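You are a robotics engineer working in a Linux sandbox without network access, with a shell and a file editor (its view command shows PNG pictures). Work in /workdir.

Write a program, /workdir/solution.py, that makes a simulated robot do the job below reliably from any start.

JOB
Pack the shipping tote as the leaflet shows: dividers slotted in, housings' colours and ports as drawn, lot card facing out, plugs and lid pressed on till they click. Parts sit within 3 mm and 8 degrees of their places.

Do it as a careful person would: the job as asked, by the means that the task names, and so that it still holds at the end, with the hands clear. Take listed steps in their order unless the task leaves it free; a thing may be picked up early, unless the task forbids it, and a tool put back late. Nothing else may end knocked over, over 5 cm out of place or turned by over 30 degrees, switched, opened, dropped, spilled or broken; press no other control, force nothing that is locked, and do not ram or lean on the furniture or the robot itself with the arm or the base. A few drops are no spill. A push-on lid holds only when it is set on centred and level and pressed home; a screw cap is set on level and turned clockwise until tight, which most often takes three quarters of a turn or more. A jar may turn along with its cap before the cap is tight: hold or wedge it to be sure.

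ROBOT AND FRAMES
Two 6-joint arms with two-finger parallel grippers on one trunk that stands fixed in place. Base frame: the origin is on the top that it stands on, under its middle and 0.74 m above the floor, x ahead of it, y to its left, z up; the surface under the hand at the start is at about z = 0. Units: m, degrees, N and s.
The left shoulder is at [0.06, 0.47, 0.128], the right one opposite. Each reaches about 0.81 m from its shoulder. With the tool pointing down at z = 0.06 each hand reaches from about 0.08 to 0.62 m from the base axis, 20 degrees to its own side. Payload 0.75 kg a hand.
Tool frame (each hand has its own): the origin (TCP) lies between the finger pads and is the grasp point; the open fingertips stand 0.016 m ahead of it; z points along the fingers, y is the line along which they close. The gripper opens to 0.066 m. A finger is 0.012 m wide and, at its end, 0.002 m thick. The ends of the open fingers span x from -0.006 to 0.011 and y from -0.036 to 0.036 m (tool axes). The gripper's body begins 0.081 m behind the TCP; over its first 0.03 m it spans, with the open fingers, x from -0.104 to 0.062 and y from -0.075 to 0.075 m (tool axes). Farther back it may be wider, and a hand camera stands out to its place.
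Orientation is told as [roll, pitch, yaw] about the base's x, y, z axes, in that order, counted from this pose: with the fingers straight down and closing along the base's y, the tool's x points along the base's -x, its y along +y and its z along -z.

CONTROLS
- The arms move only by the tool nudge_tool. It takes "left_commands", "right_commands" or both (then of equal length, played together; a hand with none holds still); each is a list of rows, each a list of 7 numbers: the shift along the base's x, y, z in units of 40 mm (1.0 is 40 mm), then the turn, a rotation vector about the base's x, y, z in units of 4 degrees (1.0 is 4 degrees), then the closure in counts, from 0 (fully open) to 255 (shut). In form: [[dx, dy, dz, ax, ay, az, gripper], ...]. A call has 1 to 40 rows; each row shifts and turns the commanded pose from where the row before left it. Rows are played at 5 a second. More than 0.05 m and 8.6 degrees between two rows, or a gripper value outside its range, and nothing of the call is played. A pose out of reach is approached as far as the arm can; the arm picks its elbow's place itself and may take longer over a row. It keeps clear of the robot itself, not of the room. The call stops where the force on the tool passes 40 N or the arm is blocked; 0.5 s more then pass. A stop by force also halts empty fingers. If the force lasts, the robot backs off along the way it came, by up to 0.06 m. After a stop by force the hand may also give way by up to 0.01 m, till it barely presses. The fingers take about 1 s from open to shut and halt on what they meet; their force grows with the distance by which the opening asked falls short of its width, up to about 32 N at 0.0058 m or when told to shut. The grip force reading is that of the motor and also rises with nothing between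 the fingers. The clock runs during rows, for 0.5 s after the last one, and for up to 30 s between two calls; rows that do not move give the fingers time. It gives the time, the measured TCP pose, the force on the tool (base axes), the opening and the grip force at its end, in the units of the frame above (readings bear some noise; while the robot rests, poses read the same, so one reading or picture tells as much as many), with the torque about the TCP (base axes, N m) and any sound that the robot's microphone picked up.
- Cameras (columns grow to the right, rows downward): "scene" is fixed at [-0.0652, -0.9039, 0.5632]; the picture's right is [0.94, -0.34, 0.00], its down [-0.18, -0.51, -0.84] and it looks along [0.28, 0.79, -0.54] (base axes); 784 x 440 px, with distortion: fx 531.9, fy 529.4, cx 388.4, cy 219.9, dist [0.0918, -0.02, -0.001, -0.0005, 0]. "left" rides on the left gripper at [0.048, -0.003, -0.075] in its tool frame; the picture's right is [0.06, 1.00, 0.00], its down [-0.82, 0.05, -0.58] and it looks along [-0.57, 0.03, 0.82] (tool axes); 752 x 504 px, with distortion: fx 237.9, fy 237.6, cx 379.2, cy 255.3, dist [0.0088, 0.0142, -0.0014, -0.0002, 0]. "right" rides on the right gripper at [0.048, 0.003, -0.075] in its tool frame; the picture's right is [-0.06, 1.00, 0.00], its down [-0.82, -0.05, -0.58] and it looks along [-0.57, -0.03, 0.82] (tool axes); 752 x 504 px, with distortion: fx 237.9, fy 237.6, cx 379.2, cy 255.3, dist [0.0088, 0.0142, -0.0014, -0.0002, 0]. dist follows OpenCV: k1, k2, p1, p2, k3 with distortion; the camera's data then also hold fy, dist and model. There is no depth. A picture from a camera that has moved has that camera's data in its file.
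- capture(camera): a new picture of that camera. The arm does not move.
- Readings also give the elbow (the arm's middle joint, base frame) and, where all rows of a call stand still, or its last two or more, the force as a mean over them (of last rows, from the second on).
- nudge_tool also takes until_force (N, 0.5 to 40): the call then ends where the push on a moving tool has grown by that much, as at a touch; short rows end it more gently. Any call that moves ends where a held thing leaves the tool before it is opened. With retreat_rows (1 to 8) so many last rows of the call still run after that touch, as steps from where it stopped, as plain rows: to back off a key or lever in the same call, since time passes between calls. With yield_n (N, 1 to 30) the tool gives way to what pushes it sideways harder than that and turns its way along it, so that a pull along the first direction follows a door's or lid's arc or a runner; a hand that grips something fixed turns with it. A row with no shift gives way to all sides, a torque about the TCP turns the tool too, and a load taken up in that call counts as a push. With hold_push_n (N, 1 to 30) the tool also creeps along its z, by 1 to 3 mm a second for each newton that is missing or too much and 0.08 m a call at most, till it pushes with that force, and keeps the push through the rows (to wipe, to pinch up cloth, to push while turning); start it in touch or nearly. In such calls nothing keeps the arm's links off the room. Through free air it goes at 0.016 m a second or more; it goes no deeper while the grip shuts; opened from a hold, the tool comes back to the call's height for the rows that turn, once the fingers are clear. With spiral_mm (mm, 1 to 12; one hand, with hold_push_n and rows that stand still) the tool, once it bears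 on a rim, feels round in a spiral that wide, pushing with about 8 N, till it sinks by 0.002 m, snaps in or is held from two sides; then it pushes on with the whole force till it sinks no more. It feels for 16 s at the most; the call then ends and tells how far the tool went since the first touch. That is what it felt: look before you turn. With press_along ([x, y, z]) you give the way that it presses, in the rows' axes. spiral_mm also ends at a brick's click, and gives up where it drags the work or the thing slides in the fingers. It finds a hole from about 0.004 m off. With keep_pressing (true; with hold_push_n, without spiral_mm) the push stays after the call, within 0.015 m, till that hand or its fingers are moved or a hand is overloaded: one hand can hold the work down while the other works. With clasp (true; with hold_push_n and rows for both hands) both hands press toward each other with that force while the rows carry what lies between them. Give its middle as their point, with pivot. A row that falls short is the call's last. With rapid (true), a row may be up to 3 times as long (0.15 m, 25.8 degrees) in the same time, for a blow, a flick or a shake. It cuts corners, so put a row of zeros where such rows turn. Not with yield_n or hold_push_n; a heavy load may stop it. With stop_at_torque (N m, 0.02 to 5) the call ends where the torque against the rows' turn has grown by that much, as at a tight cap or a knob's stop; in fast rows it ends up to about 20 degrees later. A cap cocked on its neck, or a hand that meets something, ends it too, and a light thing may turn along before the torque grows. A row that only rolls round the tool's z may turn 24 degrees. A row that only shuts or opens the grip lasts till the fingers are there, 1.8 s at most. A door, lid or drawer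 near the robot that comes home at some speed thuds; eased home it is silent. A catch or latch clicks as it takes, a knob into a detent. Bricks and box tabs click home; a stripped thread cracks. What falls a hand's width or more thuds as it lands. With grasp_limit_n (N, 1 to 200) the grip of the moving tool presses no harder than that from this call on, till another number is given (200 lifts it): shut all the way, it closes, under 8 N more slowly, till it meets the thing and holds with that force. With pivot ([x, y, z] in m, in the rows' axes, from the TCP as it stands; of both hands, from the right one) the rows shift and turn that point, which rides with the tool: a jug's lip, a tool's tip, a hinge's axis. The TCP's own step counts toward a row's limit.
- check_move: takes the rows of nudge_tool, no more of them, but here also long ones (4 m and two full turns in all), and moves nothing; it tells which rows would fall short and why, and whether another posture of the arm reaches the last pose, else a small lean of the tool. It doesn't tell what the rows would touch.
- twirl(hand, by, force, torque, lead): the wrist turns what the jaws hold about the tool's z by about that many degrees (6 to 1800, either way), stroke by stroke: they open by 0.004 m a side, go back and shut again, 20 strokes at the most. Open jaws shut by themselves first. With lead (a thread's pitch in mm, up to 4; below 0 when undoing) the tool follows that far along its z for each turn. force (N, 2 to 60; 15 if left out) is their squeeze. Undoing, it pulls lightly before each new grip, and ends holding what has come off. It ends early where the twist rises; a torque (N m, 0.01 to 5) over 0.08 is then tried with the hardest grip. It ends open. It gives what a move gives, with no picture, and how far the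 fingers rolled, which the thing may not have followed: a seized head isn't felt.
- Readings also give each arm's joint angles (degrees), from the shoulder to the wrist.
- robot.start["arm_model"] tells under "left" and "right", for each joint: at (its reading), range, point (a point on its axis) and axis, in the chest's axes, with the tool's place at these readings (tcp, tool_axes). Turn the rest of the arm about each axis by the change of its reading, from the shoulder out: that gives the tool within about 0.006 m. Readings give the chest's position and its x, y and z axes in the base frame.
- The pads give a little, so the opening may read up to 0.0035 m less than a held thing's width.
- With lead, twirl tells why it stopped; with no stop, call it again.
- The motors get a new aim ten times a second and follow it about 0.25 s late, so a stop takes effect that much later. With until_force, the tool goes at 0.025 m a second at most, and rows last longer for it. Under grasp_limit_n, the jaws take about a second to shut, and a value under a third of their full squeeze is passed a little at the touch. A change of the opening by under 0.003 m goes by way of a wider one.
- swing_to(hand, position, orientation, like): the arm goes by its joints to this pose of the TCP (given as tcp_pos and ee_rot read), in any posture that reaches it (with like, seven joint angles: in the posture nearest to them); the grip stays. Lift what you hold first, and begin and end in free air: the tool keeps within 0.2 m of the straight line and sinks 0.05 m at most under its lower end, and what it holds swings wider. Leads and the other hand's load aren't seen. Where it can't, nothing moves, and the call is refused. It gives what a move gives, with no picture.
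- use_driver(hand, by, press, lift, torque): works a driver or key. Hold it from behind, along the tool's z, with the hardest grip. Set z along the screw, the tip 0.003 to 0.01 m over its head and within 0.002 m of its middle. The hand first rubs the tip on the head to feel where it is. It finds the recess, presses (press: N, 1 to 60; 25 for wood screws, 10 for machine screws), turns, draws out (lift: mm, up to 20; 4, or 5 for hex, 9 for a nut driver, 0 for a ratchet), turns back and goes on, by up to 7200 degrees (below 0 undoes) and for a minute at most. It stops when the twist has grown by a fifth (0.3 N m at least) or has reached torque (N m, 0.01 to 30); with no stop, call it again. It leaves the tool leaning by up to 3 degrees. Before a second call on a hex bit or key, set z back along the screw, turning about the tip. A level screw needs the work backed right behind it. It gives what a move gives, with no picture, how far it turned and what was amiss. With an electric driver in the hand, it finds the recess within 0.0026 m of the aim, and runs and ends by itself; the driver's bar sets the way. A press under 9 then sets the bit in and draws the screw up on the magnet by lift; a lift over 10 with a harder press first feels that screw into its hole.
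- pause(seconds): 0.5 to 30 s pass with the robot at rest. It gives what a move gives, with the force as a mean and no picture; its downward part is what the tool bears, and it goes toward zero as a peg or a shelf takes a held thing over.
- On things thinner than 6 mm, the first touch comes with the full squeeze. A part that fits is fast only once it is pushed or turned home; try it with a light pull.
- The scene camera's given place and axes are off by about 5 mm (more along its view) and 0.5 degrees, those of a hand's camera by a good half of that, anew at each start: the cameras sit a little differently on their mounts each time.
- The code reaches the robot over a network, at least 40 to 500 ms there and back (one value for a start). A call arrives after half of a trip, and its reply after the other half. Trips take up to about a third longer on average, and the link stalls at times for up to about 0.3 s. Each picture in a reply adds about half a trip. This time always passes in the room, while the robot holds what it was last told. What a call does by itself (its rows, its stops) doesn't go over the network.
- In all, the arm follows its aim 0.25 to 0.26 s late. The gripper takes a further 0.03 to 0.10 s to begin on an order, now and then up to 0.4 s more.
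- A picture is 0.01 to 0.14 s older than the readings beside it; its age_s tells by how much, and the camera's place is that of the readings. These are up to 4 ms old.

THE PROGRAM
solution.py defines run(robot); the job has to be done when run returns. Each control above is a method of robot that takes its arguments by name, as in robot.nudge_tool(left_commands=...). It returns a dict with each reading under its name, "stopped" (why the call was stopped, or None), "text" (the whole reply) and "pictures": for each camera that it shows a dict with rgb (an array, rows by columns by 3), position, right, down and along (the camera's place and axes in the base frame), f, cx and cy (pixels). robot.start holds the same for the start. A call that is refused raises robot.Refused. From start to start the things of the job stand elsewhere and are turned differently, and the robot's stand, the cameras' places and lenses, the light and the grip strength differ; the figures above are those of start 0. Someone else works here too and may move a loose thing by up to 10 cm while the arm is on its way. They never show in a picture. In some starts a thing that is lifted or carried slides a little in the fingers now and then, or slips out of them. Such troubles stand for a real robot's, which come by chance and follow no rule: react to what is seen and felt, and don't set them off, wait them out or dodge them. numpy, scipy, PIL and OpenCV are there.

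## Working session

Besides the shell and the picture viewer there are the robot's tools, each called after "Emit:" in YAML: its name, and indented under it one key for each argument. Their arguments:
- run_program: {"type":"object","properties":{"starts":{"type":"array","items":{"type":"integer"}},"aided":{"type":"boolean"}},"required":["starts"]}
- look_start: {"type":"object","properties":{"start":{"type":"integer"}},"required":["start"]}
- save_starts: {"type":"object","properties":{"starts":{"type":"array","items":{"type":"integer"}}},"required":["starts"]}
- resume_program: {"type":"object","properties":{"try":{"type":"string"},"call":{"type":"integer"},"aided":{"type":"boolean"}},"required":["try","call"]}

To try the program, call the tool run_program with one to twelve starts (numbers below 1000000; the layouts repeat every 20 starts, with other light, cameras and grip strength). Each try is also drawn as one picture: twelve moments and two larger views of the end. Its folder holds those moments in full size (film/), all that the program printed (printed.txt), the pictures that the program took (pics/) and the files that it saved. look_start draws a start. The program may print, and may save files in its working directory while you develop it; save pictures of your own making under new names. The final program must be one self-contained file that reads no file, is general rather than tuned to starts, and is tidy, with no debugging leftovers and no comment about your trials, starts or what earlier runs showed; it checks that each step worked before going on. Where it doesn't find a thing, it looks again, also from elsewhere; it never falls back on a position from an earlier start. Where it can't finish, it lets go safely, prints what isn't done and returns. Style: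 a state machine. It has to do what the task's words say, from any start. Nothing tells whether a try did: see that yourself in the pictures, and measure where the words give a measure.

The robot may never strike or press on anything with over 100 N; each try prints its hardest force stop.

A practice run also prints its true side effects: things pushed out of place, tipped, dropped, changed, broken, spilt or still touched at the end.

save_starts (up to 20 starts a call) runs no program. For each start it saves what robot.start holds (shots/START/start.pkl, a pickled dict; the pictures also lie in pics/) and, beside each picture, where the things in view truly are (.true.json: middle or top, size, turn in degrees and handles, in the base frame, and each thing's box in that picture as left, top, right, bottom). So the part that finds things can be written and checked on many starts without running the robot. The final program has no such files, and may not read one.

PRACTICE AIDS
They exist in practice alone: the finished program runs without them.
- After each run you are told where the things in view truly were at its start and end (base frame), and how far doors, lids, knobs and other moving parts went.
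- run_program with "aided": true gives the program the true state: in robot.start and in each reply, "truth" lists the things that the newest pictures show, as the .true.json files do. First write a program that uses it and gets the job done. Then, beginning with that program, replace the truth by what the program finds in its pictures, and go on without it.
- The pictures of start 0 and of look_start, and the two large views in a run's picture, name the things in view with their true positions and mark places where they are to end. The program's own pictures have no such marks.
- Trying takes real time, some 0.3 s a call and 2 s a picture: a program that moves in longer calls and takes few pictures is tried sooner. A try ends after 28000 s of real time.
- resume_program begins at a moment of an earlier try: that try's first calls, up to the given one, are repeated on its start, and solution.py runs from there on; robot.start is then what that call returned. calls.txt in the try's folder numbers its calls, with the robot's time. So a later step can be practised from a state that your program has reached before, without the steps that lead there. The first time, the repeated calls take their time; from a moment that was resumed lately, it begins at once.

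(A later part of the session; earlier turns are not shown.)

```bash
cd /workdir && ls && wc -l src/*.py && cat src/10_geometry.py src/20_shapes.py
```

```text
__pycache__
build.py
dev
ed.py
mont.py
pics
runs
shots
solution.py
src
start0
v
  156 src/10_geometry.py
  297 src/20_shapes.py
  267 src/30_vision.py
   82 src/40_calibration.py
  153 src/50_arm.py
  145 src/60_recognition.py
  148 src/70_scene.py
  183 src/80_planner.py
   65 src/90_packer.py
 1496 total
"""Packs the shipping tote as its leaflet shows.

The arms' readings are off by millimetres and degrees, so every part is measured
with the hand cameras by fitting a model of its edges, and the arms calibrate
themselves on the tote. A state machine (Packer) then takes the leaflet's steps
in their order: find the part, pick it, line it up, set it in, check it.
Lengths are in metres and angles in radians; poses are 4 x 4 matrices.
"""
from dataclasses import dataclass, replace
from enum import Enum, auto
from itertools import islice, product

import cv2
import numpy as np
from scipy.spatial.transform import Rotation

MM = 0.001
DEG = np.pi / 180


# ------------------------------------------------------------------ geometry

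def frame(rotation=np.eye(3), origin=(0, 0, 0)):
    pose = np.eye(4)
    pose[:3, :3], pose[:3, 3] = rotation, origin
    return pose


def shift(x=0.0, y=0.0, z=0.0):
    return frame(origin=(x, y, z))


def turn_x(angle):
    c, s = np.cos(angle), np.sin(angle)
    return frame([[1, 0, 0], [0, c, -s], [0, s, c]])


def turn_y(angle):
    c, s = np.cos(angle), np.sin(angle)
    return frame([[c, 0, s], [0, 1, 0], [-s, 0, c]])


def turn_z(angle):
    c, s = np.cos(angle), np.sin(angle)
    return frame([[c, -s, 0], [s, c, 0], [0, 0, 1]])


def inverse(pose):
    return frame(pose[:3, :3].T, -pose[:3, :3].T @ pose[:3, 3])


def apply(pose, points):
    return np.asarray(points) @ pose[:3, :3].T + pose[:3, 3]


def motion(steps):
    """The pose(s) for six-vector(s) of a shift and a rotation vector."""
    steps = np.array(steps, float)
    poses = np.zeros(steps.shape[:-1] + (4, 4))
    poses[..., :3, :3] = Rotation.from_rotvec(steps[..., 3:]).as_matrix()
    poses[..., :3, 3], poses[..., 3, 3] = steps[..., :3], 1
    return poses


def as_step(pose):
    return np.r_[pose[:3, 3], Rotation.from_matrix(pose[:3, :3]).as_rotvec()]


def difference(goal, pose):
    """The shift and the turn, in base axes, that take pose to goal."""
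    return as_step(frame(goal[:3, :3] @ pose[:3, :3].T, goal[:3, 3] - pose[:3, 3]))


def adjoint(pose):
    """Tells a small motion given in the pose's own axes in its parent's axes."""
    rotation = pose[:3, :3]
    lever = np.cross(pose[:3, 3], rotation.T).T
    return np.block([[rotation, lever], [np.zeros((3, 3)), rotation]])


def spread(mm, degrees):
    """A pose's covariance from its standard deviations."""
    return np.diag(np.r_[np.ones(3) * mm * MM, np.ones(3) * degrees * DEG] ** 2)


def length(vectors):
    return np.linalg.norm(vectors, axis=-1)


def unit(vectors):
    return vectors / np.maximum(length(vectors), 1e-12)[..., None]


def wrap(angle):
    return (angle + np.pi) % (2 * np.pi) - np.pi


def heading(pose):
    return np.arctan2(pose[1, 0], pose[0, 0])


def standing(x, y, yaw=0.0, z=0.0):
    return shift(x, y, z) @ turn_z(yaw)


def raised(pose, height):
    return shift(z=height) @ pose


def turned_about(pose, point, rotation_vector):
    return shift(*point) @ motion(np.r_[0, 0, 0, rotation_vector]) @ shift(*-point) @ pose


# ---------------------------------------------------------------- kinematics

UPPER_ARM, FOREARM, HAND, ELBOW_OFFSET = 0.30585, 0.3, 0.1997, 11.227 * DEG
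DOWNWARD = turn_y(np.pi)


def links(shoulder, q):
    """The frames after each of the six joints, and that of the tool."""
    waist = shift(*shoulder) @ turn_z(q[0])
    upper = waist @ turn_y(q[1] + ELBOW_OFFSET)
    elbow = upper @ shift(z=UPPER_ARM) @ turn_y(q[2] - ELBOW_OFFSET)
    roll = elbow @ shift(z=FOREARM) @ turn_z(q[3])
    pitch = roll @ turn_y(q[4])
    flange = pitch @ turn_z(q[5])
    return waist, upper, elbow, roll, pitch, flange, flange @ shift(z=HAND)


def forward(shoulder, q):
    return links(shoulder, q)[-1]


def jacobian(shoulder, q, point=(0, 0, 0)):
    """How a point of the tool moves and turns, in base axes, with each joint."""
    frames = links(shoulder, q)
    axes = np.array([f[:3, k] for f, k in zip(frames, (2, 1, 1, 2, 1, 2))])
    levers = apply(frames[-1], point) - np.array([f[:3, 3] for f in frames[:6]])
    return np.vstack([np.cross(axes, levers).T, axes.T])


def backward(shoulder, pose):
    """Joint angles for a tool pose; the arm is straight if it is out of reach."""
    wrist = pose[:3, 3] - HAND * pose[:3, 2] - shoulder
    cosine = (wrist @ wrist - UPPER_ARM ** 2 - FOREARM ** 2) / (2 * UPPER_ARM * FOREARM)
    bend = np.arccos(np.clip(cosine, -1, 1))
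    waist = np.arctan2(wrist[1], wrist[0])
    lean = (np.arctan2(length(wrist[:2]), wrist[2])
            - np.arctan2(FOREARM * np.sin(bend), UPPER_ARM + FOREARM * np.cos(bend)))
    rest = (turn_z(waist) @ turn_y(lean + bend))[:3, :3].T @ pose[:3, :3]
    return np.array([waist, lean - ELBOW_OFFSET, bend + ELBOW_OFFSET,
                     np.arctan2(rest[1, 2], rest[0, 2]), np.arccos(np.clip(rest[2, 2], -1, 1)),
                     np.arctan2(rest[2, 1], -rest[2, 0])])


# -------------------------------------------------------------------- shapes

TABLE, NEUTRAL, WHITE, RED, ORANGE, PURPLE, YELLOW, BLUE, WOOD, DARK, GREEN, ANY = (
    1 << bit for bit in range(12))

# One point of an edge: where it is, the way the edge runs, the normals and depths of
# the faces that meet there, the colours on its inner side and those that must not be
# on its outer side, and whether the inner side is lighter (1) or darker (-1).
EDGE = np.dtype([("at", float, 3), ("run", float, 3), ("face", float, (2, 3)),
                 ("depth", float, 2), ("inner", int), ("not_outer", int),
                 ("lighter", float), ("painted", bool)])
UP = np.array([0.0, 0.0, 1.0])


def edge_points(at, run, face, side, depth, inner, not_outer, lighter, painted):
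    points = np.zeros(len(at), EDGE)
    points["at"], points["run"], points["depth"] = at, run, depth
    points["face"][:, 0], points["face"][:, 1] = face, side
    points["inner"], points["not_outer"] = inner, not_outer
    points["lighter"], points["painted"] = lighter, painted
    return points


def line(start, end, face, side, depth=(1, 1), inner=ANY, not_outer=0, lighter=0,
         painted=False):
    start, end = np.array(start, float), np.array(end, float)
    count = max(int(length(end - start) / MM), 3)
    at = np.linspace(start, end, count)[1:-1]
    return edge_points(at, unit(end - start), face, side, depth, inner, not_outer, lighter,
                       painted)


def compass(count):
    angles = np.linspace(0, 2 * np.pi, count, endpoint=False)
    return np.c_[np.cos(angles), np.sin(angles), 0 * angles]


def circle(x, z, radius, face=UP, inner=ANY, not_outer=0, lighter=0, painted=False):
    """A level circle, given in millimetres."""
    out = compass(int(14 * radius))
    return edge_points(((x, 0, z) + radius * out) * MM, np.cross(UP, out), face, out, (1, 1),
                       inner, not_outer, lighter, painted)


class Block:
    """A box along the axes, given by its ranges in millimetres."""

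    def __init__(self, x, y, z):
        self.low, self.high = np.sort(np.array([x, y, z], float)).T * MM
        self.middle, self.half = (self.low + self.high) / 2, (self.high - self.low) / 2
        self.corners = np.array(list(product(*zip(self.low, self.high))))

    def borders(self):
        """Each of the twelve edges as its two ends and its two faces' normals."""
        axes = np.eye(3)
        for (i, j), a, b in product(((2, 0), (2, 1), (0, 1)), (1, -1), (1, -1)):
            face, side = a * axes[i], b * axes[j]
            middle = self.middle + (face + side) * self.half
            reach = np.cross(face, side) * self.half
            yield middle - reach, middle + reach, face, side

    def edges(self, colour, outlined=True):
        return np.concatenate([
            line(start, end, face, side, (2 * abs(side) @ self.half, 2 * abs(face) @ self.half),
                 colour, colour * outlined, lighter=face[2] > 0)
            for start, end, face, side in self.borders()])

    def mouth(self):
        """The upper edges of a dark hollow of this size."""
        return np.concatenate([line(start, end, face, side, lighter=-1, painted=True)
                               for start, end, face, side in self.borders() if face[2] > 0])

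    def skeleton(self, spacing=0.015):
        """Points along its edges."""
        return np.vstack([np.linspace(start, end, int(length(end - start) / spacing) + 2)
                          for start, end, _, _ in self.borders()])

    def distance(self, points):
        beyond = abs(points - self.middle) - self.half
        return length(np.maximum(beyond, 0)) + np.minimum(beyond.max(-1), 0)

    def crossing(self, points, way, margin):
        """After what shares of a way the rays from points enter and leave it."""
        way = np.where(abs(way) < 1e-9, 1e-9, way)
        a, b = (self.low - margin - points) / way, (self.high + margin - points) / way
        return np.minimum(a, b).max(-1), np.maximum(a, b).min(-1)

    def hides(self, points, eye, margin):
        """Whether it stands between each point and the eye."""
        enter, leave = self.crossing(points, eye - points, margin)
        return (enter < leave) & (enter > 0) & (enter < 1) | (self.distance(points) < -0.6 * MM)


class Drum(Block):
    """An upright cylinder about the origin, given in millimetres."""

    def __init__(self, radius, z):
        super().__init__((-radius, radius), (-radius, radius), z)
        self.radius = radius * MM
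        self.corners = np.vstack([(radius * compass(12) + height * UP) * MM for height in z])

    def flanks(self, colour):
        """Lines along its side, two of which make its outline."""
        out = compass(48)
        return np.concatenate([
            line(self.radius * out[k] + self.low * UP, self.radius * out[k] + self.high * UP,
                 out[k - 1], out[k + 1], inner=colour, not_outer=colour)
            for k in range(0, 48, 2)])

    def distance(self, points):
        return np.maximum(length(points[..., :2]) - self.radius, super().distance(points))

    def crossing(self, points, way, margin):
        enter, leave = super().crossing(points, way, margin)
        speed = np.maximum(length(way[:, :2]), 1e-9)
        nearest = -(points * way)[:, :2].sum(-1) / speed ** 2
        gap = length((points + nearest[:, None] * way)[:, :2])
        half = np.sqrt(np.maximum((self.radius + margin / 2) ** 2 - gap ** 2, 0)) / speed
        return np.maximum(enter, nearest - half), np.minimum(leave, nearest + half)


@dataclass
class Grip:
    """Fingers close along this frame's y and reach so deep past its origin."""
    frame: np.ndarray
    width: float
    depth: float


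@dataclass
class Mark:
    """A face that is known by a dark spot beside a light one."""
    normal: np.ndarray
    dark: np.ndarray
    light: np.ndarray


@dataclass(eq=False)
class Shape:
    """A kind of thing. Its origin is the middle of its underside.

    It looks and fits the same in `twins` headings. Rests are the turns in which it
    may lie on the table, upright first.
    """
    name: str
    colour: int
    body: Block
    edges: np.ndarray
    solids: list
    grips: tuple = ()
    twins: int = 1
    rests: tuple = (np.eye(4),)
    mark: Mark = None

    def alike(self, pose):
        return [pose @ turn_z(2 * np.pi * k / self.twins) for k in range(self.twins)]

    def resting(self, place, turn):
        """Its pose when it lies, so turned, with its middle over a place."""
        corners = apply(turn, np.vstack([solid.corners for solid in self.solids]))
        return place @ shift(*-apply(turn, self.body.middle)[:2], -corners[:, 2].min()) @ turn


@dataclass(eq=False)
class Thing:
    shape: Shape
    pose: np.ndarray

    @property
    def middle(self):
        return apply(self.pose, self.shape.body.middle)

    @property
    def corners(self):
        return apply(self.pose, np.vstack([solid.corners for solid in self.shape.solids]))

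    @property
    def solids(self):
        return [(self.pose, solid) for solid in self.shape.solids]

    @property
    def upright(self):
        return self.pose[2, 2] > 0.9

    def within(self, pose):
        """The same thing, told in the frame in which its own frame has this pose."""
        return Thing(self.shape, pose @ self.pose)


def patch(x, y, z):
    """A grid of points over ranges given in millimetres."""
    return np.array(list(product(*(np.unique(np.linspace(*r, 5)) for r in (x, y, z))))) * MM


def plate(name, size, grips, colour=WHITE, twins=2, mark=None):
    long, thick, high = size
    body = Block((-long / 2, long / 2), (-thick / 2, thick / 2), (0, high))
    grips = [Grip(shift(x * MM, 0, (high - 6) * MM), thick * MM, depth * MM) for x, depth in grips]
    return Shape(name, colour, body, body.edges(colour), [body], grips, twins,
                 (np.eye(4), turn_x(90 * DEG)), mark)


def housing(name, colour):
    body = Block((-30, 30), (-14, 14), (0, 22))
    port = circle(PORT_X / MM, 22, 4.4, lighter=-1, painted=True)
    grips = [Grip(shift(z=11 * MM), 28 * MM, -3 * MM),
             Grip(standing(0, 0, 90 * DEG, 11 * MM), 60 * MM, 2 * MM)]
    mark = Mark(UP, patch((-15, -11), (-2, 2), (22, 22)), patch((8, 15), (-3, 3), (22, 22)))
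    return Shape(name, colour, body, np.concatenate([body.edges(colour), port]), [body], grips, 1,
                 (np.eye(4), turn_x(90 * DEG), turn_y(90 * DEG)), mark)


def plug():
    solids = [Drum(4, (0, 6)), Drum(7.5, (6, 8.5)), Drum(6.1, (8.5, 21))]
    outline = {"inner": RED, "not_outer": RED}
    edges = [circle(0, 21, 6.5, lighter=1, **outline), circle(0, 8.2, 7.5, **outline),
             circle(0, 6.2, 7.5, -UP, **outline), circle(0, 0.2, 3.9, -UP, **outline),
             solids[0].flanks(RED), solids[2].flanks(RED)]
    return Shape("plug", RED, Block((-6, 6), (-6, 6), (4, 21)), np.concatenate(edges), solids,
                 [Grip(shift(z=15.5 * MM), 12.2 * MM, 4 * MM)], 12,
                 (np.eye(4), turn_y(94 * DEG), turn_y(np.pi)))


def lid():
    body = Block((-116, 116), (-68, 68), (7, 10))
    handle, skirt = Block((-35, 35), (-9, 9), (10, 27)), Block((-111, 111), (-63, 63), (0, 7))
    return Shape("lid", BLUE, body, body.edges(BLUE), [body, handle, skirt],
                 [Grip(shift(z=20 * MM), 18 * MM, 5 * MM)], 2)


def tote():
    body = Block((-116, 116), (-68, 68), (0, 50))
    holder = Block((-36, 36), (-85.8, -68), (0, 20))
    walls = [Block((112 * s, 116 * s), (-68, 68), (0, 50)) for s in (1, -1)]
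    walls += [Block((-116, 116), (64 * s, 68 * s), (0, 50)) for s in (1, -1)]
    holder_edges = holder.edges(YELLOW)
    edges = [body.edges(NEUTRAL), holder_edges[holder_edges["at"][:, 1] < -0.07],
             Block((-112.4, 112.4), (-64.35, 64.35), (9, 50)).mouth(),
             Block((-30.9, 30.9), (-82.1, -78.3), (2, 20)).mouth()]
    foam = Block((-112, 112), (-64, 64), (0, 9))
    return Shape("tote", NEUTRAL, body, np.concatenate(edges), walls + [holder, foam])


def obstacle(name, body, colour=ANY):
    return Shape(name, colour, body, body.edges(colour), [body])


PORT_X = -0.013
TOTE, PLUG, LID = tote(), plug(), lid()
LONG_DIVIDER = plate("long divider", (222, 3, 32), [(0, 7)])
SHORT_DIVIDER = plate("short divider", (126, 3, 32), [(-17, 7), (17, 7)])
CARD = plate("lot card", (60, 2, 40), [(0, 3.5)], WHITE | GREEN, 1,
             Mark(np.array([0, -1.0, 0]), patch((-24, 24), (-1, -1), (33, 37)),
                  patch((-27, 27), (-1, -1), (16, 28))))
PURPLE_HOUSING = housing("purple housing", PURPLE)
ORANGE_HOUSING = housing("orange housing", ORANGE)
PARTS = (LONG_DIVIDER, SHORT_DIVIDER, CARD, PURPLE_HOUSING, ORANGE_HOUSING, PLUG, LID)
LEAFLET = obstacle("leaflet", Block((0, 2), (-210, 210), (0, 300)), WHITE)
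LEAFLET_LEAN = turn_y(30 * DEG)

FINGERTIP = np.array([3.8, 0, 16]) * MM


def finger_edges(opening):
    """The straight parts of the fingers' outlines, in tool axes."""
    parts = []
    for s in (1, -1):
        for start, end, side in (((8, 0, 16), (-0.5, 0, 16), (0, -s, 0)),
                                 ((-2.7, 0.4, 11), (-24.2, 6.47, -48), (0, -s, 0)),
                                 ((9.5, 3.2, 13), (15.34, 15.94, -16), (1, 0, 0))):
            ends = (np.array([start, end]) * MM + (0, opening / 2, 0)) * (1, s, 1)
            parts.append(line(*ends, -UP, side, inner=DARK, lighter=-1, painted=True))
    return np.concatenate(parts)


def finger_hulls(opening):
    """Convex sets of points that enclose the fingers, in tool axes."""
    wedge = list(product((-1.5, 9), (0, 2), [16])) + list(product((-28, 23), (5, 33), [-55]))
    knuckle = [(x, y, z) for y in (4, 26) for x, z in
               ((30, -44), (31, -60), (20, -75), (0, -90), (-30, -90), (-30, -55))]
    return [(np.array(hull) * MM + (0, opening / 2, 0)) * (1, s, 1)
            for hull in (wedge, knuckle) for s in (1, -1)]



def finger_points(opening):
    """Points on the fingers' skin, in tool axes."""
    back = np.r_[0:20:4, 20:40:5, 40:75:10]
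    rim = [np.c_[x, y, 16 - back] for x in (-1 - 0.37 * back, 4 - 0.08 * back, 9 + 0.2 * back)
           for y in (0.1 * back, np.minimum(2 + 0.44 * back, 26))]
    return np.vstack([(np.vstack(rim) * MM + (0, opening / 2, 0)) * (1, s, 1) for s in (1, -1)])


HAND_SOLIDS = [Block((-44, 24), (-75, 75), (-111, -81)), Block((24, 62), (-15, 15), (-98, -70)),
               Block((-125, -44), (-24, 24), (-158, -95)), Block((-48, 28), (-32, 32), (-225, -111))]
HAND_POINTS = np.vstack([solid.skeleton(0.03) for solid in HAND_SOLIDS])
```

```bash
cd /workdir && cat src/30_vision.py src/40_calibration.py
```

```text
# -------------------------------------------------------------------- vision

OPPONENT = np.float32([[0.3, 0.59, 0.11], [0.7, -0.7, 0], [0.35, 0.35, -0.7]]).T


@dataclass
class Fit:
    """A shape found in a picture, with the share and number of edge points that agree."""
    pose: np.ndarray
    covariance: np.ndarray
    share: float = 0.0
    count: int = 0

    def good(self, share=0.55, count=12):
        return self.share >= share and self.count >= count


def rectangle(points):
    """The pose, length and width of the smallest rectangle on the table under points."""
    (x, y), sides, angle = cv2.minAreaRect(np.float32(points[:, :2] / MM))
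    yaw = (angle + 90 * (sides[1] > sides[0])) * DEG
    return standing(x * MM, y * MM, yaw), max(sides) * MM, min(sides) * MM


class View:
    """A picture of a hand camera, with its colours classed and the camera's pose."""

    def __init__(self, picture, pose, table_colour=None):
        self.focal = np.array([picture["f"], picture.get("fy", picture["f"])])
        self.centre = np.array([picture["cx"], picture["cy"]])
        self.distortion = np.array(picture.get("dist", np.zeros(5)), float)
        self.pose = pose
        rgb = np.asarray(picture["rgb"], np.float32)
        self.size = np.array(rgb.shape[1::-1])
        self.free = np.ones(rgb.shape[:2], np.uint8)
        self.red = rgb[..., 0]
        self.image = cv2.GaussianBlur(rgb, (0, 0), 0.6) @ OPPONENT
        self.table_colour = (125, 143, 117) if table_colour is None else table_colour
        self.classes = self._classify(cv2.GaussianBlur(rgb, (0, 0), 0.9) + 4)

    def _classify(self, rgb):
        """Colour classes as bits, with the table's green as the white balance."""
        red, blue = np.log(rgb[..., 0] / rgb[..., 1]), np.log(rgb[..., 2] / rgb[..., 1])
        table = (abs(red + 0.15) < 0.1) & (abs(blue + 0.22) < 0.11) & (rgb[..., 1] > 70)
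        if table.mean() > 0.03:
            self.table_colour = np.median(rgb[table][::7], axis=0)
        red -= np.log(self.table_colour[0] / self.table_colour[1]) + 0.15
        blue -= np.log(self.table_colour[2] / self.table_colour[1]) + 0.22
        light = rgb.max(axis=2) / self.table_colour[1]
        lit = light > 0.22
        table = (red + blue < -0.24) & (abs(red + 0.15) < 0.15) & (blue < -0.1) & lit
        neutral = ((abs(red) < 0.19) & (abs(blue + 0.04) < 0.21) | ~lit) & ~table
        tests = {
            TABLE: table,
            NEUTRAL: neutral,
            WHITE: neutral & (red - blue > 0.06) & (light > 0.5),
            RED: (red > 0.4) & (blue < 0.02) & (blue > -0.2 - 0.3 * red) & lit,
            ORANGE: (red > 0.41) & (blue < -0.6) & (blue < -0.2 - 0.5 * red) & lit,
            PURPLE: (red > 0.0) & (blue > 0.2) & lit,
            YELLOW: (abs(red - 0.25) < 0.16) & (blue < -0.62) & lit,
            BLUE: (red < -0.17) & (blue > 0.2) & lit,
            WOOD: (abs(red - 0.25) < 0.2) & (abs(blue + 0.4) < 0.22) & lit,
            DARK: light < 0.55,
            GREEN: (red < -0.35) & (blue < 0) & lit,
        }
        classes = np.full(light.shape, ANY, np.uint16)
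        for bit, test in tests.items():
            classes[test] |= bit
        return classes

    @property
    def eye(self):
        return self.pose[:3, 3]

    def project(self, points):
        """Pixels of points in the base frame; far outside if they are out of sight."""
        seen = (points - self.eye) @ self.pose[:3, :3]
        flat = seen[..., :2] / np.maximum(seen[..., 2:], 0.002)
        x, y = np.clip(flat[..., 0], -2, 2), np.clip(flat[..., 1], -2, 2)
        k1, k2, p1, p2, k3 = self.distortion
        r = np.minimum(x * x + y * y, 4)
        skew = np.stack([2 * p1 * x * y + p2 * (r + 2 * x * x),
                         p1 * (r + 2 * y * y) + 2 * p2 * x * y], axis=-1)
        radial = 1 + r * (k1 + r * (k2 + r * k3))
        return (flat * radial[..., None] + skew) * self.focal + self.centre

    def locate(self, pixels, height):
        """Where the rays through pixels come down to a height."""
        flat = (np.array(pixels, float).reshape(-1, 1, 2) - self.centre) / self.focal
        flat = cv2.undistortPoints(flat, np.eye(3), self.distortion).reshape(-1, 2)
        rays = np.c_[flat, np.ones(len(flat))] @ self.pose[:3, :3].T
        return self.eye + rays * ((height - self.eye[2]) / np.minimum(rays[:, 2], -1e-3))[:, None]

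    def cover(self, points, margin=4):
        """Marks the convex hull of points in the base frame as hidden."""
        if ((points - self.eye) @ self.pose[:3, 2]).max() > 0.01:
            hull = cv2.convexHull(np.clip(self.project(points), -9000, 9000).astype(np.int32))
            cv2.fillConvexPoly(self.free, hull, 0)
            cv2.polylines(self.free, [hull], True, 0, 2 * margin)

    def _at(self, image, pixels):
        index = np.clip(np.rint(pixels), 0, self.size - 1).astype(int)
        return image[index[..., 1], index[..., 0]]

    def shows(self, pixels, border=4):
        inside = ((pixels > border) & (pixels < self.size - 1 - border)).all(-1)
        return inside & (self._at(self.free, pixels) > 0)

    def share(self, points, colour):
        """The share of the points in sight that have a colour; 0 if few are in sight."""
        pixels = self.project(points)
        shown = self.shows(pixels)
        if shown.mean() < 0.25:
            return 0.0
        return float((self._at(self.classes, pixels[shown]) & colour > 0).mean())

    def contrast(self, mark, pose):
        """How plainly a mark shows, from -1 to 1; None if it would not be in sight."""
        pixels = self.project(apply(pose, np.stack([mark.dark, mark.light])))
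        shown = self.shows(pixels)
        if (unit(apply(inverse(pose), self.eye) - mark.dark[0]) @ mark.normal < 0.25
                or shown.mean(1).min() < 0.5):
            return None
        dark, light = (self._at(self.red, pixels) * shown).sum(1) / shown.sum(1)
        return (light - dark) / (light + dark + 1)

    def blobs(self, colour, least, opened=1, closed=1):
        """The pixels of each patch of a colour, with threads and gaps of so many pixels gone."""
        mask = (self.classes & colour > 0).astype(np.uint8) & self.free
        for kind, size in ((cv2.MORPH_CLOSE, closed), (cv2.MORPH_OPEN, opened)):
            mask = cv2.morphologyEx(mask, kind, np.ones((size, size), np.uint8))
        count, labels, stats, _ = cv2.connectedComponentsWithStats(mask)
        for label in range(1, count):
            left, top, width, height, area = stats[label]
            if area >= least:
                inside = labels[top:top + height, left:left + width] == label
                yield np.argwhere(inside)[:, ::-1] + (left, top)

    def footprint(self, pixels, height):
        """The pose, length and width of the rectangle round a patch that lies at a height."""
        outline = cv2.convexHull(pixels.astype(np.int32))[:, 0]
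        return rectangle(self.locate(outline, height))

    def overlap(self, pixels, points):
        """How well, from 0 to 1, the hull of a patch and that of points cover each other."""
        square = np.array(list(product((-2, 2), repeat=2)))
        a, b = (cv2.convexHull((p[:, None] + square).reshape(-1, 2).astype(np.float32))
                for p in (pixels, np.clip(self.project(points), -9000, 9000)))
        both = max(cv2.intersectConvexConvex(a, b)[0], 0)
        return both / (cv2.contourArea(a) + cv2.contourArea(b) - both)

    def search(self, block, colour, pose, covariance, rim=0.006, rounds=7):
        """The pose near a guess at which a block's outline best encloses a colour."""
        votes = np.where(self.classes & colour > 0, 1.0, -1.0) * self.free
        sums = np.pad(np.cumsum(votes, axis=1), ((1, 1), (1, 0)))
        random = np.random.default_rng(0)
        root = np.linalg.cholesky(covariance + 1e-12 * np.eye(6))
        draws = random.normal(size=(500, 6))
        for _ in range(rounds):
            poses = pose @ motion(draws @ root.T)
            inside = self._enclosed(sums, block, 0, poses)
            score = 1.7 * inside - 0.7 * self._enclosed(sums, block, rim, poses)
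            score -= 0.002 * abs(score).max() * (draws ** 2).sum(1)
            best = draws[np.argsort(-score)[:20]]
            scatter = np.linalg.cholesky(np.cov(best.T) + 1e-5 * np.eye(6))
            parents = best[random.integers(8, size=150)]
            draws = np.vstack([best[:4], parents + random.normal(size=(150, 6)) @ scatter.T * 0.8])
        return pose @ motion(root @ best[0])

    def _enclosed(self, sums, block, grown, poses):
        """Sums the votes within a block's outline for many poses, along that outline."""
        start, end, face, side = (np.array(part) for part in zip(*block.borders()))
        start, end = (p + grown * np.sign(p - block.middle) * (1, 1, 0) for p in (start, end))
        rotations, origins = poses[:, :3, :3], poses[:, :3, 3]
        toward = np.einsum("kji,kj->ki", rotations, self.eye - origins)[:, None] - start
        sense = 1.0 * ((toward * side).sum(-1) > 0) - ((toward * face).sum(-1) > 0)
        which, border = np.nonzero(sense)
        points = np.linspace(start, end, 13, axis=1)[border] @ rotations[which].transpose(0, 2, 1)
        pixels = self.project(points + origins[which, None])
        rows = np.clip(pixels[..., 1], 0, self.size[1] - 1)
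        middle = (pixels[:, 1:] + pixels[:, :-1]) / 2 + (0.5, 1)
        index = np.rint(np.clip(middle, 0, self.size + (0, 1))).astype(int)
        parts = (sums[index[..., 1], index[..., 0]] * np.diff(rows)).sum(1)
        return np.bincount(which, parts * sense[which, border], len(poses))

    def _visible(self, edges, pose, screens):
        """The edge points in sight, about 5 pixels apart, and the way out at each."""
        toward = apply(inverse(pose), self.eye) - edges["at"]
        distance = length(toward)
        keep = np.arange(len(edges)) % np.clip(np.rint(distance / 0.05), 1, 4) == 0
        edges, toward, distance = edges[keep], toward[keep], distance[keep]
        facing = np.einsum("nfi,ni->nf", edges["face"], toward) / distance[:, None]
        breadth = facing * edges["depth"] * self.focal[0] / distance[:, None]
        plain, away = breadth > 1.8, (facing < 0) | (breadth < 0.3) & (edges["depth"] > 0)
        outline = plain.any(1) & away.any(1) & ~edges["painted"]
        crease = plain.all(1) & (edges["lighter"] != 0) & ~edges["painted"]
        face, side = edges["face"][:, 0], edges["face"][:, 1]
        outward = side + face * (1.0 * outline - crease)[:, None]
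        edges["not_outer"][crease] = 0
        edges["lighter"][outline & (edges["not_outer"] > 0)] = 0
        points = apply(pose, edges["at"])
        keep = outline | crease | edges["painted"] & (facing[:, 0] > 0.2)
        keep &= self.shows(self.project(points))
        for place, block in screens:
            into = inverse(pose if place is None else place)
            keep[keep] = ~block.hides(apply(into, points[keep]), apply(into, self.eye), 1.2 * MM)
        return edges[keep], outward[keep]

    def _match(self, edges, pixels, normals, reach):
        """How far along its normal each edge point is seen, and whether it is seen."""
        pace = 0.5 if reach.max() < 8 else 1.0
        steps = np.arange(-np.ceil(reach.max()) - 3, np.ceil(reach.max()) + 3.1, pace)
        grid = pixels[:, None] + steps[:, None] * normals[:, None]
        along = normals[:, None, ::-1] * (1.3, -1.3)
        colours = sum(cv2.remap(self.image, (grid + k * along).astype(np.float32), None,
                                cv2.INTER_CUBIC, borderMode=cv2.BORDER_REPLICATE)
                      for k in (-1, 0, 1)) / 3
        slope = np.gradient(colours, pace, axis=1)
        lighter = edges["lighter"][:, None]
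        strength = np.where(lighter == 0, length(slope), -lighter * slope[..., 0])
        classes, gap = self._at(self.classes, grid), int(2 / pace)
        inner = np.roll(classes & edges["inner"][:, None] > 0, gap // 2, axis=1)
        inner |= np.roll(inner, gap // 2, axis=1) | np.roll(inner, gap, axis=1)
        outer = np.roll(classes & edges["not_outer"][:, None] == 0, -gap, axis=1)
        before, after = np.roll(strength, 1, axis=1), np.roll(strength, -1, axis=1)
        peaks = (strength >= before) & (strength > after) & (strength > 2.2) & inner
        peaks &= (abs(steps) <= reach[:, None]) & self.shows(grid, 2)
        score = (peaks * strength / (abs(strength) + 8) * (0.3 + outer)
                 * np.exp(-(steps / reach[:, None]) ** 2))
        at = np.arange(len(edges)), score.argmax(1)
        bulge = np.minimum(before[at] - 2 * strength[at] + after[at], -1e-6)
        between = np.clip(0.5 * (before[at] - after[at]) / bulge, -1, 1)
        return steps[at[1]] + pace * between, score[at] > 0

    def fit(self, edges, guess, covariance, screens=(), start=None, reach=12.0):
        """The pose at which edges lie on those of the picture, given a guess's covariance.

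        Screens are (pose, block) pairs that may hide edges; those with no pose
        belong to the thing itself. Reach is how far to seek, in pixels.
        """
        pose = guess if start is None else start
        prior = np.linalg.inv(covariance)
        for limit in [r for r in (reach, reach * 0.7, reach * 0.45, reach * 0.3) if r > 3] + [3, 2.2]:
            seen, outward = self._visible(edges, pose, screens)
            if len(seen) < 5:
                return Fit(pose, covariance)
            at = seen["at"]
            pixels = self.project(apply(pose, at))
            rates = np.stack([self.project(apply(pose, at + 1e-5 * axis)) - pixels
                              for axis in np.eye(3)], axis=-1) / 1e-5
            normals = unit(np.einsum("nij,nj->ni", rates, seen["run"]))[:, ::-1] * (1, -1)
            normals *= np.sign(np.einsum("ni,nij,nj->n", normals, rates, outward))[:, None]
            pull = np.einsum("ni,nij->nj", normals, rates)
            slopes = np.c_[pull, np.cross(at, pull)]
            doubt = np.sqrt(((slopes @ covariance) * slopes).sum(1))
            gaps, found = self._match(seen, pixels, normals, np.minimum(2.2 + 3 * doubt, limit))
            drawn, step = as_step(inverse(guess) @ pose), np.zeros(6)
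            trust = 1 / (0.3 ** 2 * (1.5 + found.sum() / 40))
            for scale in np.linspace(limit / 2, limit / 4.5, 6):
                weights = trust * found / (1 + ((gaps - slopes @ step) / scale) ** 2) ** 2
                information = prior + slopes.T @ (weights[:, None] * slopes)
                step = np.linalg.solve(information, slopes.T @ (weights * gaps) - prior @ drawn)
            pose = pose @ motion(step)
        agree = found & (abs(gaps - slopes @ step) < 1.1)
        return Fit(pose, np.linalg.inv(information), agree.mean(), int(agree.sum()))


# --------------------------------------------------------------- calibration

class Calibration:
    """A Kalman filter over both arms' errors and the tote's pose.

    An arm's errors are its joints' offsets and sag, the place and lean of its foot, the
    seat of its hand, and a rest for each joint that changes as the arm moves.
    """
    DOUBT = np.r_[np.array([1.5, 0.7, 0.7, 3.5, 2.5, 2.5, 0.6, 0.6]) * DEG,
                  np.array([3.5, 3.5, 1.5]) * MM, np.array([0.25, 0.25, 0.01]) * DEG,
                  np.full(3, 0.7 * MM), np.full(3, 0.25 * DEG),
                  np.array([0.05, 0.06, 0.08, 0.15, 0.15, 0.12]) * DEG]
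    SIZE = len(DOUBT)

    def __init__(self, shoulders):
        self.shoulders = shoulders
        self.slots = {name: slice(6 + k * self.SIZE, 6 + (k + 1) * self.SIZE)
                      for k, name in enumerate(shoulders)}
        self.errors = np.zeros(6 + 2 * self.SIZE)
        self.covariance = np.diag(np.r_[np.zeros(6), self.DOUBT, self.DOUBT] ** 2)
        self.postures = {}
        self.tote = None

    def _parts(self, name, q, errors=None):
        """The true pose of an arm's foot, its joints' offsets and the seat of its hand."""
        e = self.errors[self.slots[name]] if errors is None else errors
        upper, fore = np.sin(q[1] + ELBOW_OFFSET), np.sin(q[1] + q[2])
        sag = [0, e[6] * (0.6 * upper + 0.4 * fore - 0.7), e[7] * (fore - 1), 0, 0, 0]
        foot, seat = motion([e[8:14], e[14:20]])
        return shift(*self.shoulders[name]) @ foot, e[:6] + sag + e[20:], seat

    def tool(self, name, q, errors=None):
        """Where the tool truly is at these joint readings."""
        foot, offsets, seat = self._parts(name, q, errors)
        return foot @ forward((0, 0, 0), q + offsets) @ seat

    def posture(self, name, pose):
        """What the joints read when the tool truly is at this pose."""
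        foot, offsets, seat = self._parts(name, backward(self.shoulders[name], pose))
        return backward(np.zeros(3), inverse(foot) @ pose @ inverse(seat)) - offsets

    def _slopes(self, name, q, pose):
        """How a thing at this pose seems to move, in its own axes, with each error."""
        errors, tool = self.errors[self.slots[name]], self.tool(name, q)
        rates = [as_step(inverse(tool) @ self.tool(name, q, errors + 1e-6 * one)) / 1e-6
                 for one in np.eye(self.SIZE)]
        slopes = np.zeros((6, len(self.errors)))
        slopes[:, self.slots[name]] = -adjoint(inverse(pose) @ tool) @ np.transpose(rates)
        return slopes

    def doubt(self, name, q, pose):
        """The covariance that the arm's errors add to a thing seen at this pose."""
        slopes = self._slopes(name, q, pose)
        return slopes @ self.covariance @ slopes.T

    def arm_moved(self, name, q):
        """Forgets the changing rest of the errors, the more the farther the arm went."""
        way = length((q - self.postures.get(name, q)) * (1, 1, 1, 1, 1, 0.3))
        kept = np.exp(-way / (40 * DEG) - 0.01)
        rest = np.arange(self.slots[name].stop - 6, self.slots[name].stop)
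        self.errors[rest] *= kept
        self.covariance[rest] *= kept
        self.covariance[:, rest] *= kept
        self.covariance[rest, rest] += (1 - kept ** 2) * self.DOUBT[-6:] ** 2
        self.postures[name] = q

    def tote_doubt(self, name, q):
        """How the tote's pose as seen by a hand hangs on the errors, and its covariance."""
        slopes = self._slopes(name, q, self.tote)
        slopes[:, :6] = np.eye(6)
        return slopes, slopes @ self.covariance @ slopes.T + spread(0.03, 0.02)

    def learn(self, slopes, moved, doubt, fit):
        self.covariance[:6, :6] += moved
        gain = self.covariance @ slopes.T @ np.linalg.inv(doubt)
        self.errors += gain @ as_step(inverse(self.tote) @ fit.pose)
        self.covariance -= gain @ (doubt - fit.covariance) @ gain.T
        self.covariance = (self.covariance + self.covariance.T) / 2
        self.tote = self.tote @ motion(self.errors[:6])
        self.errors[:6] = 0
```

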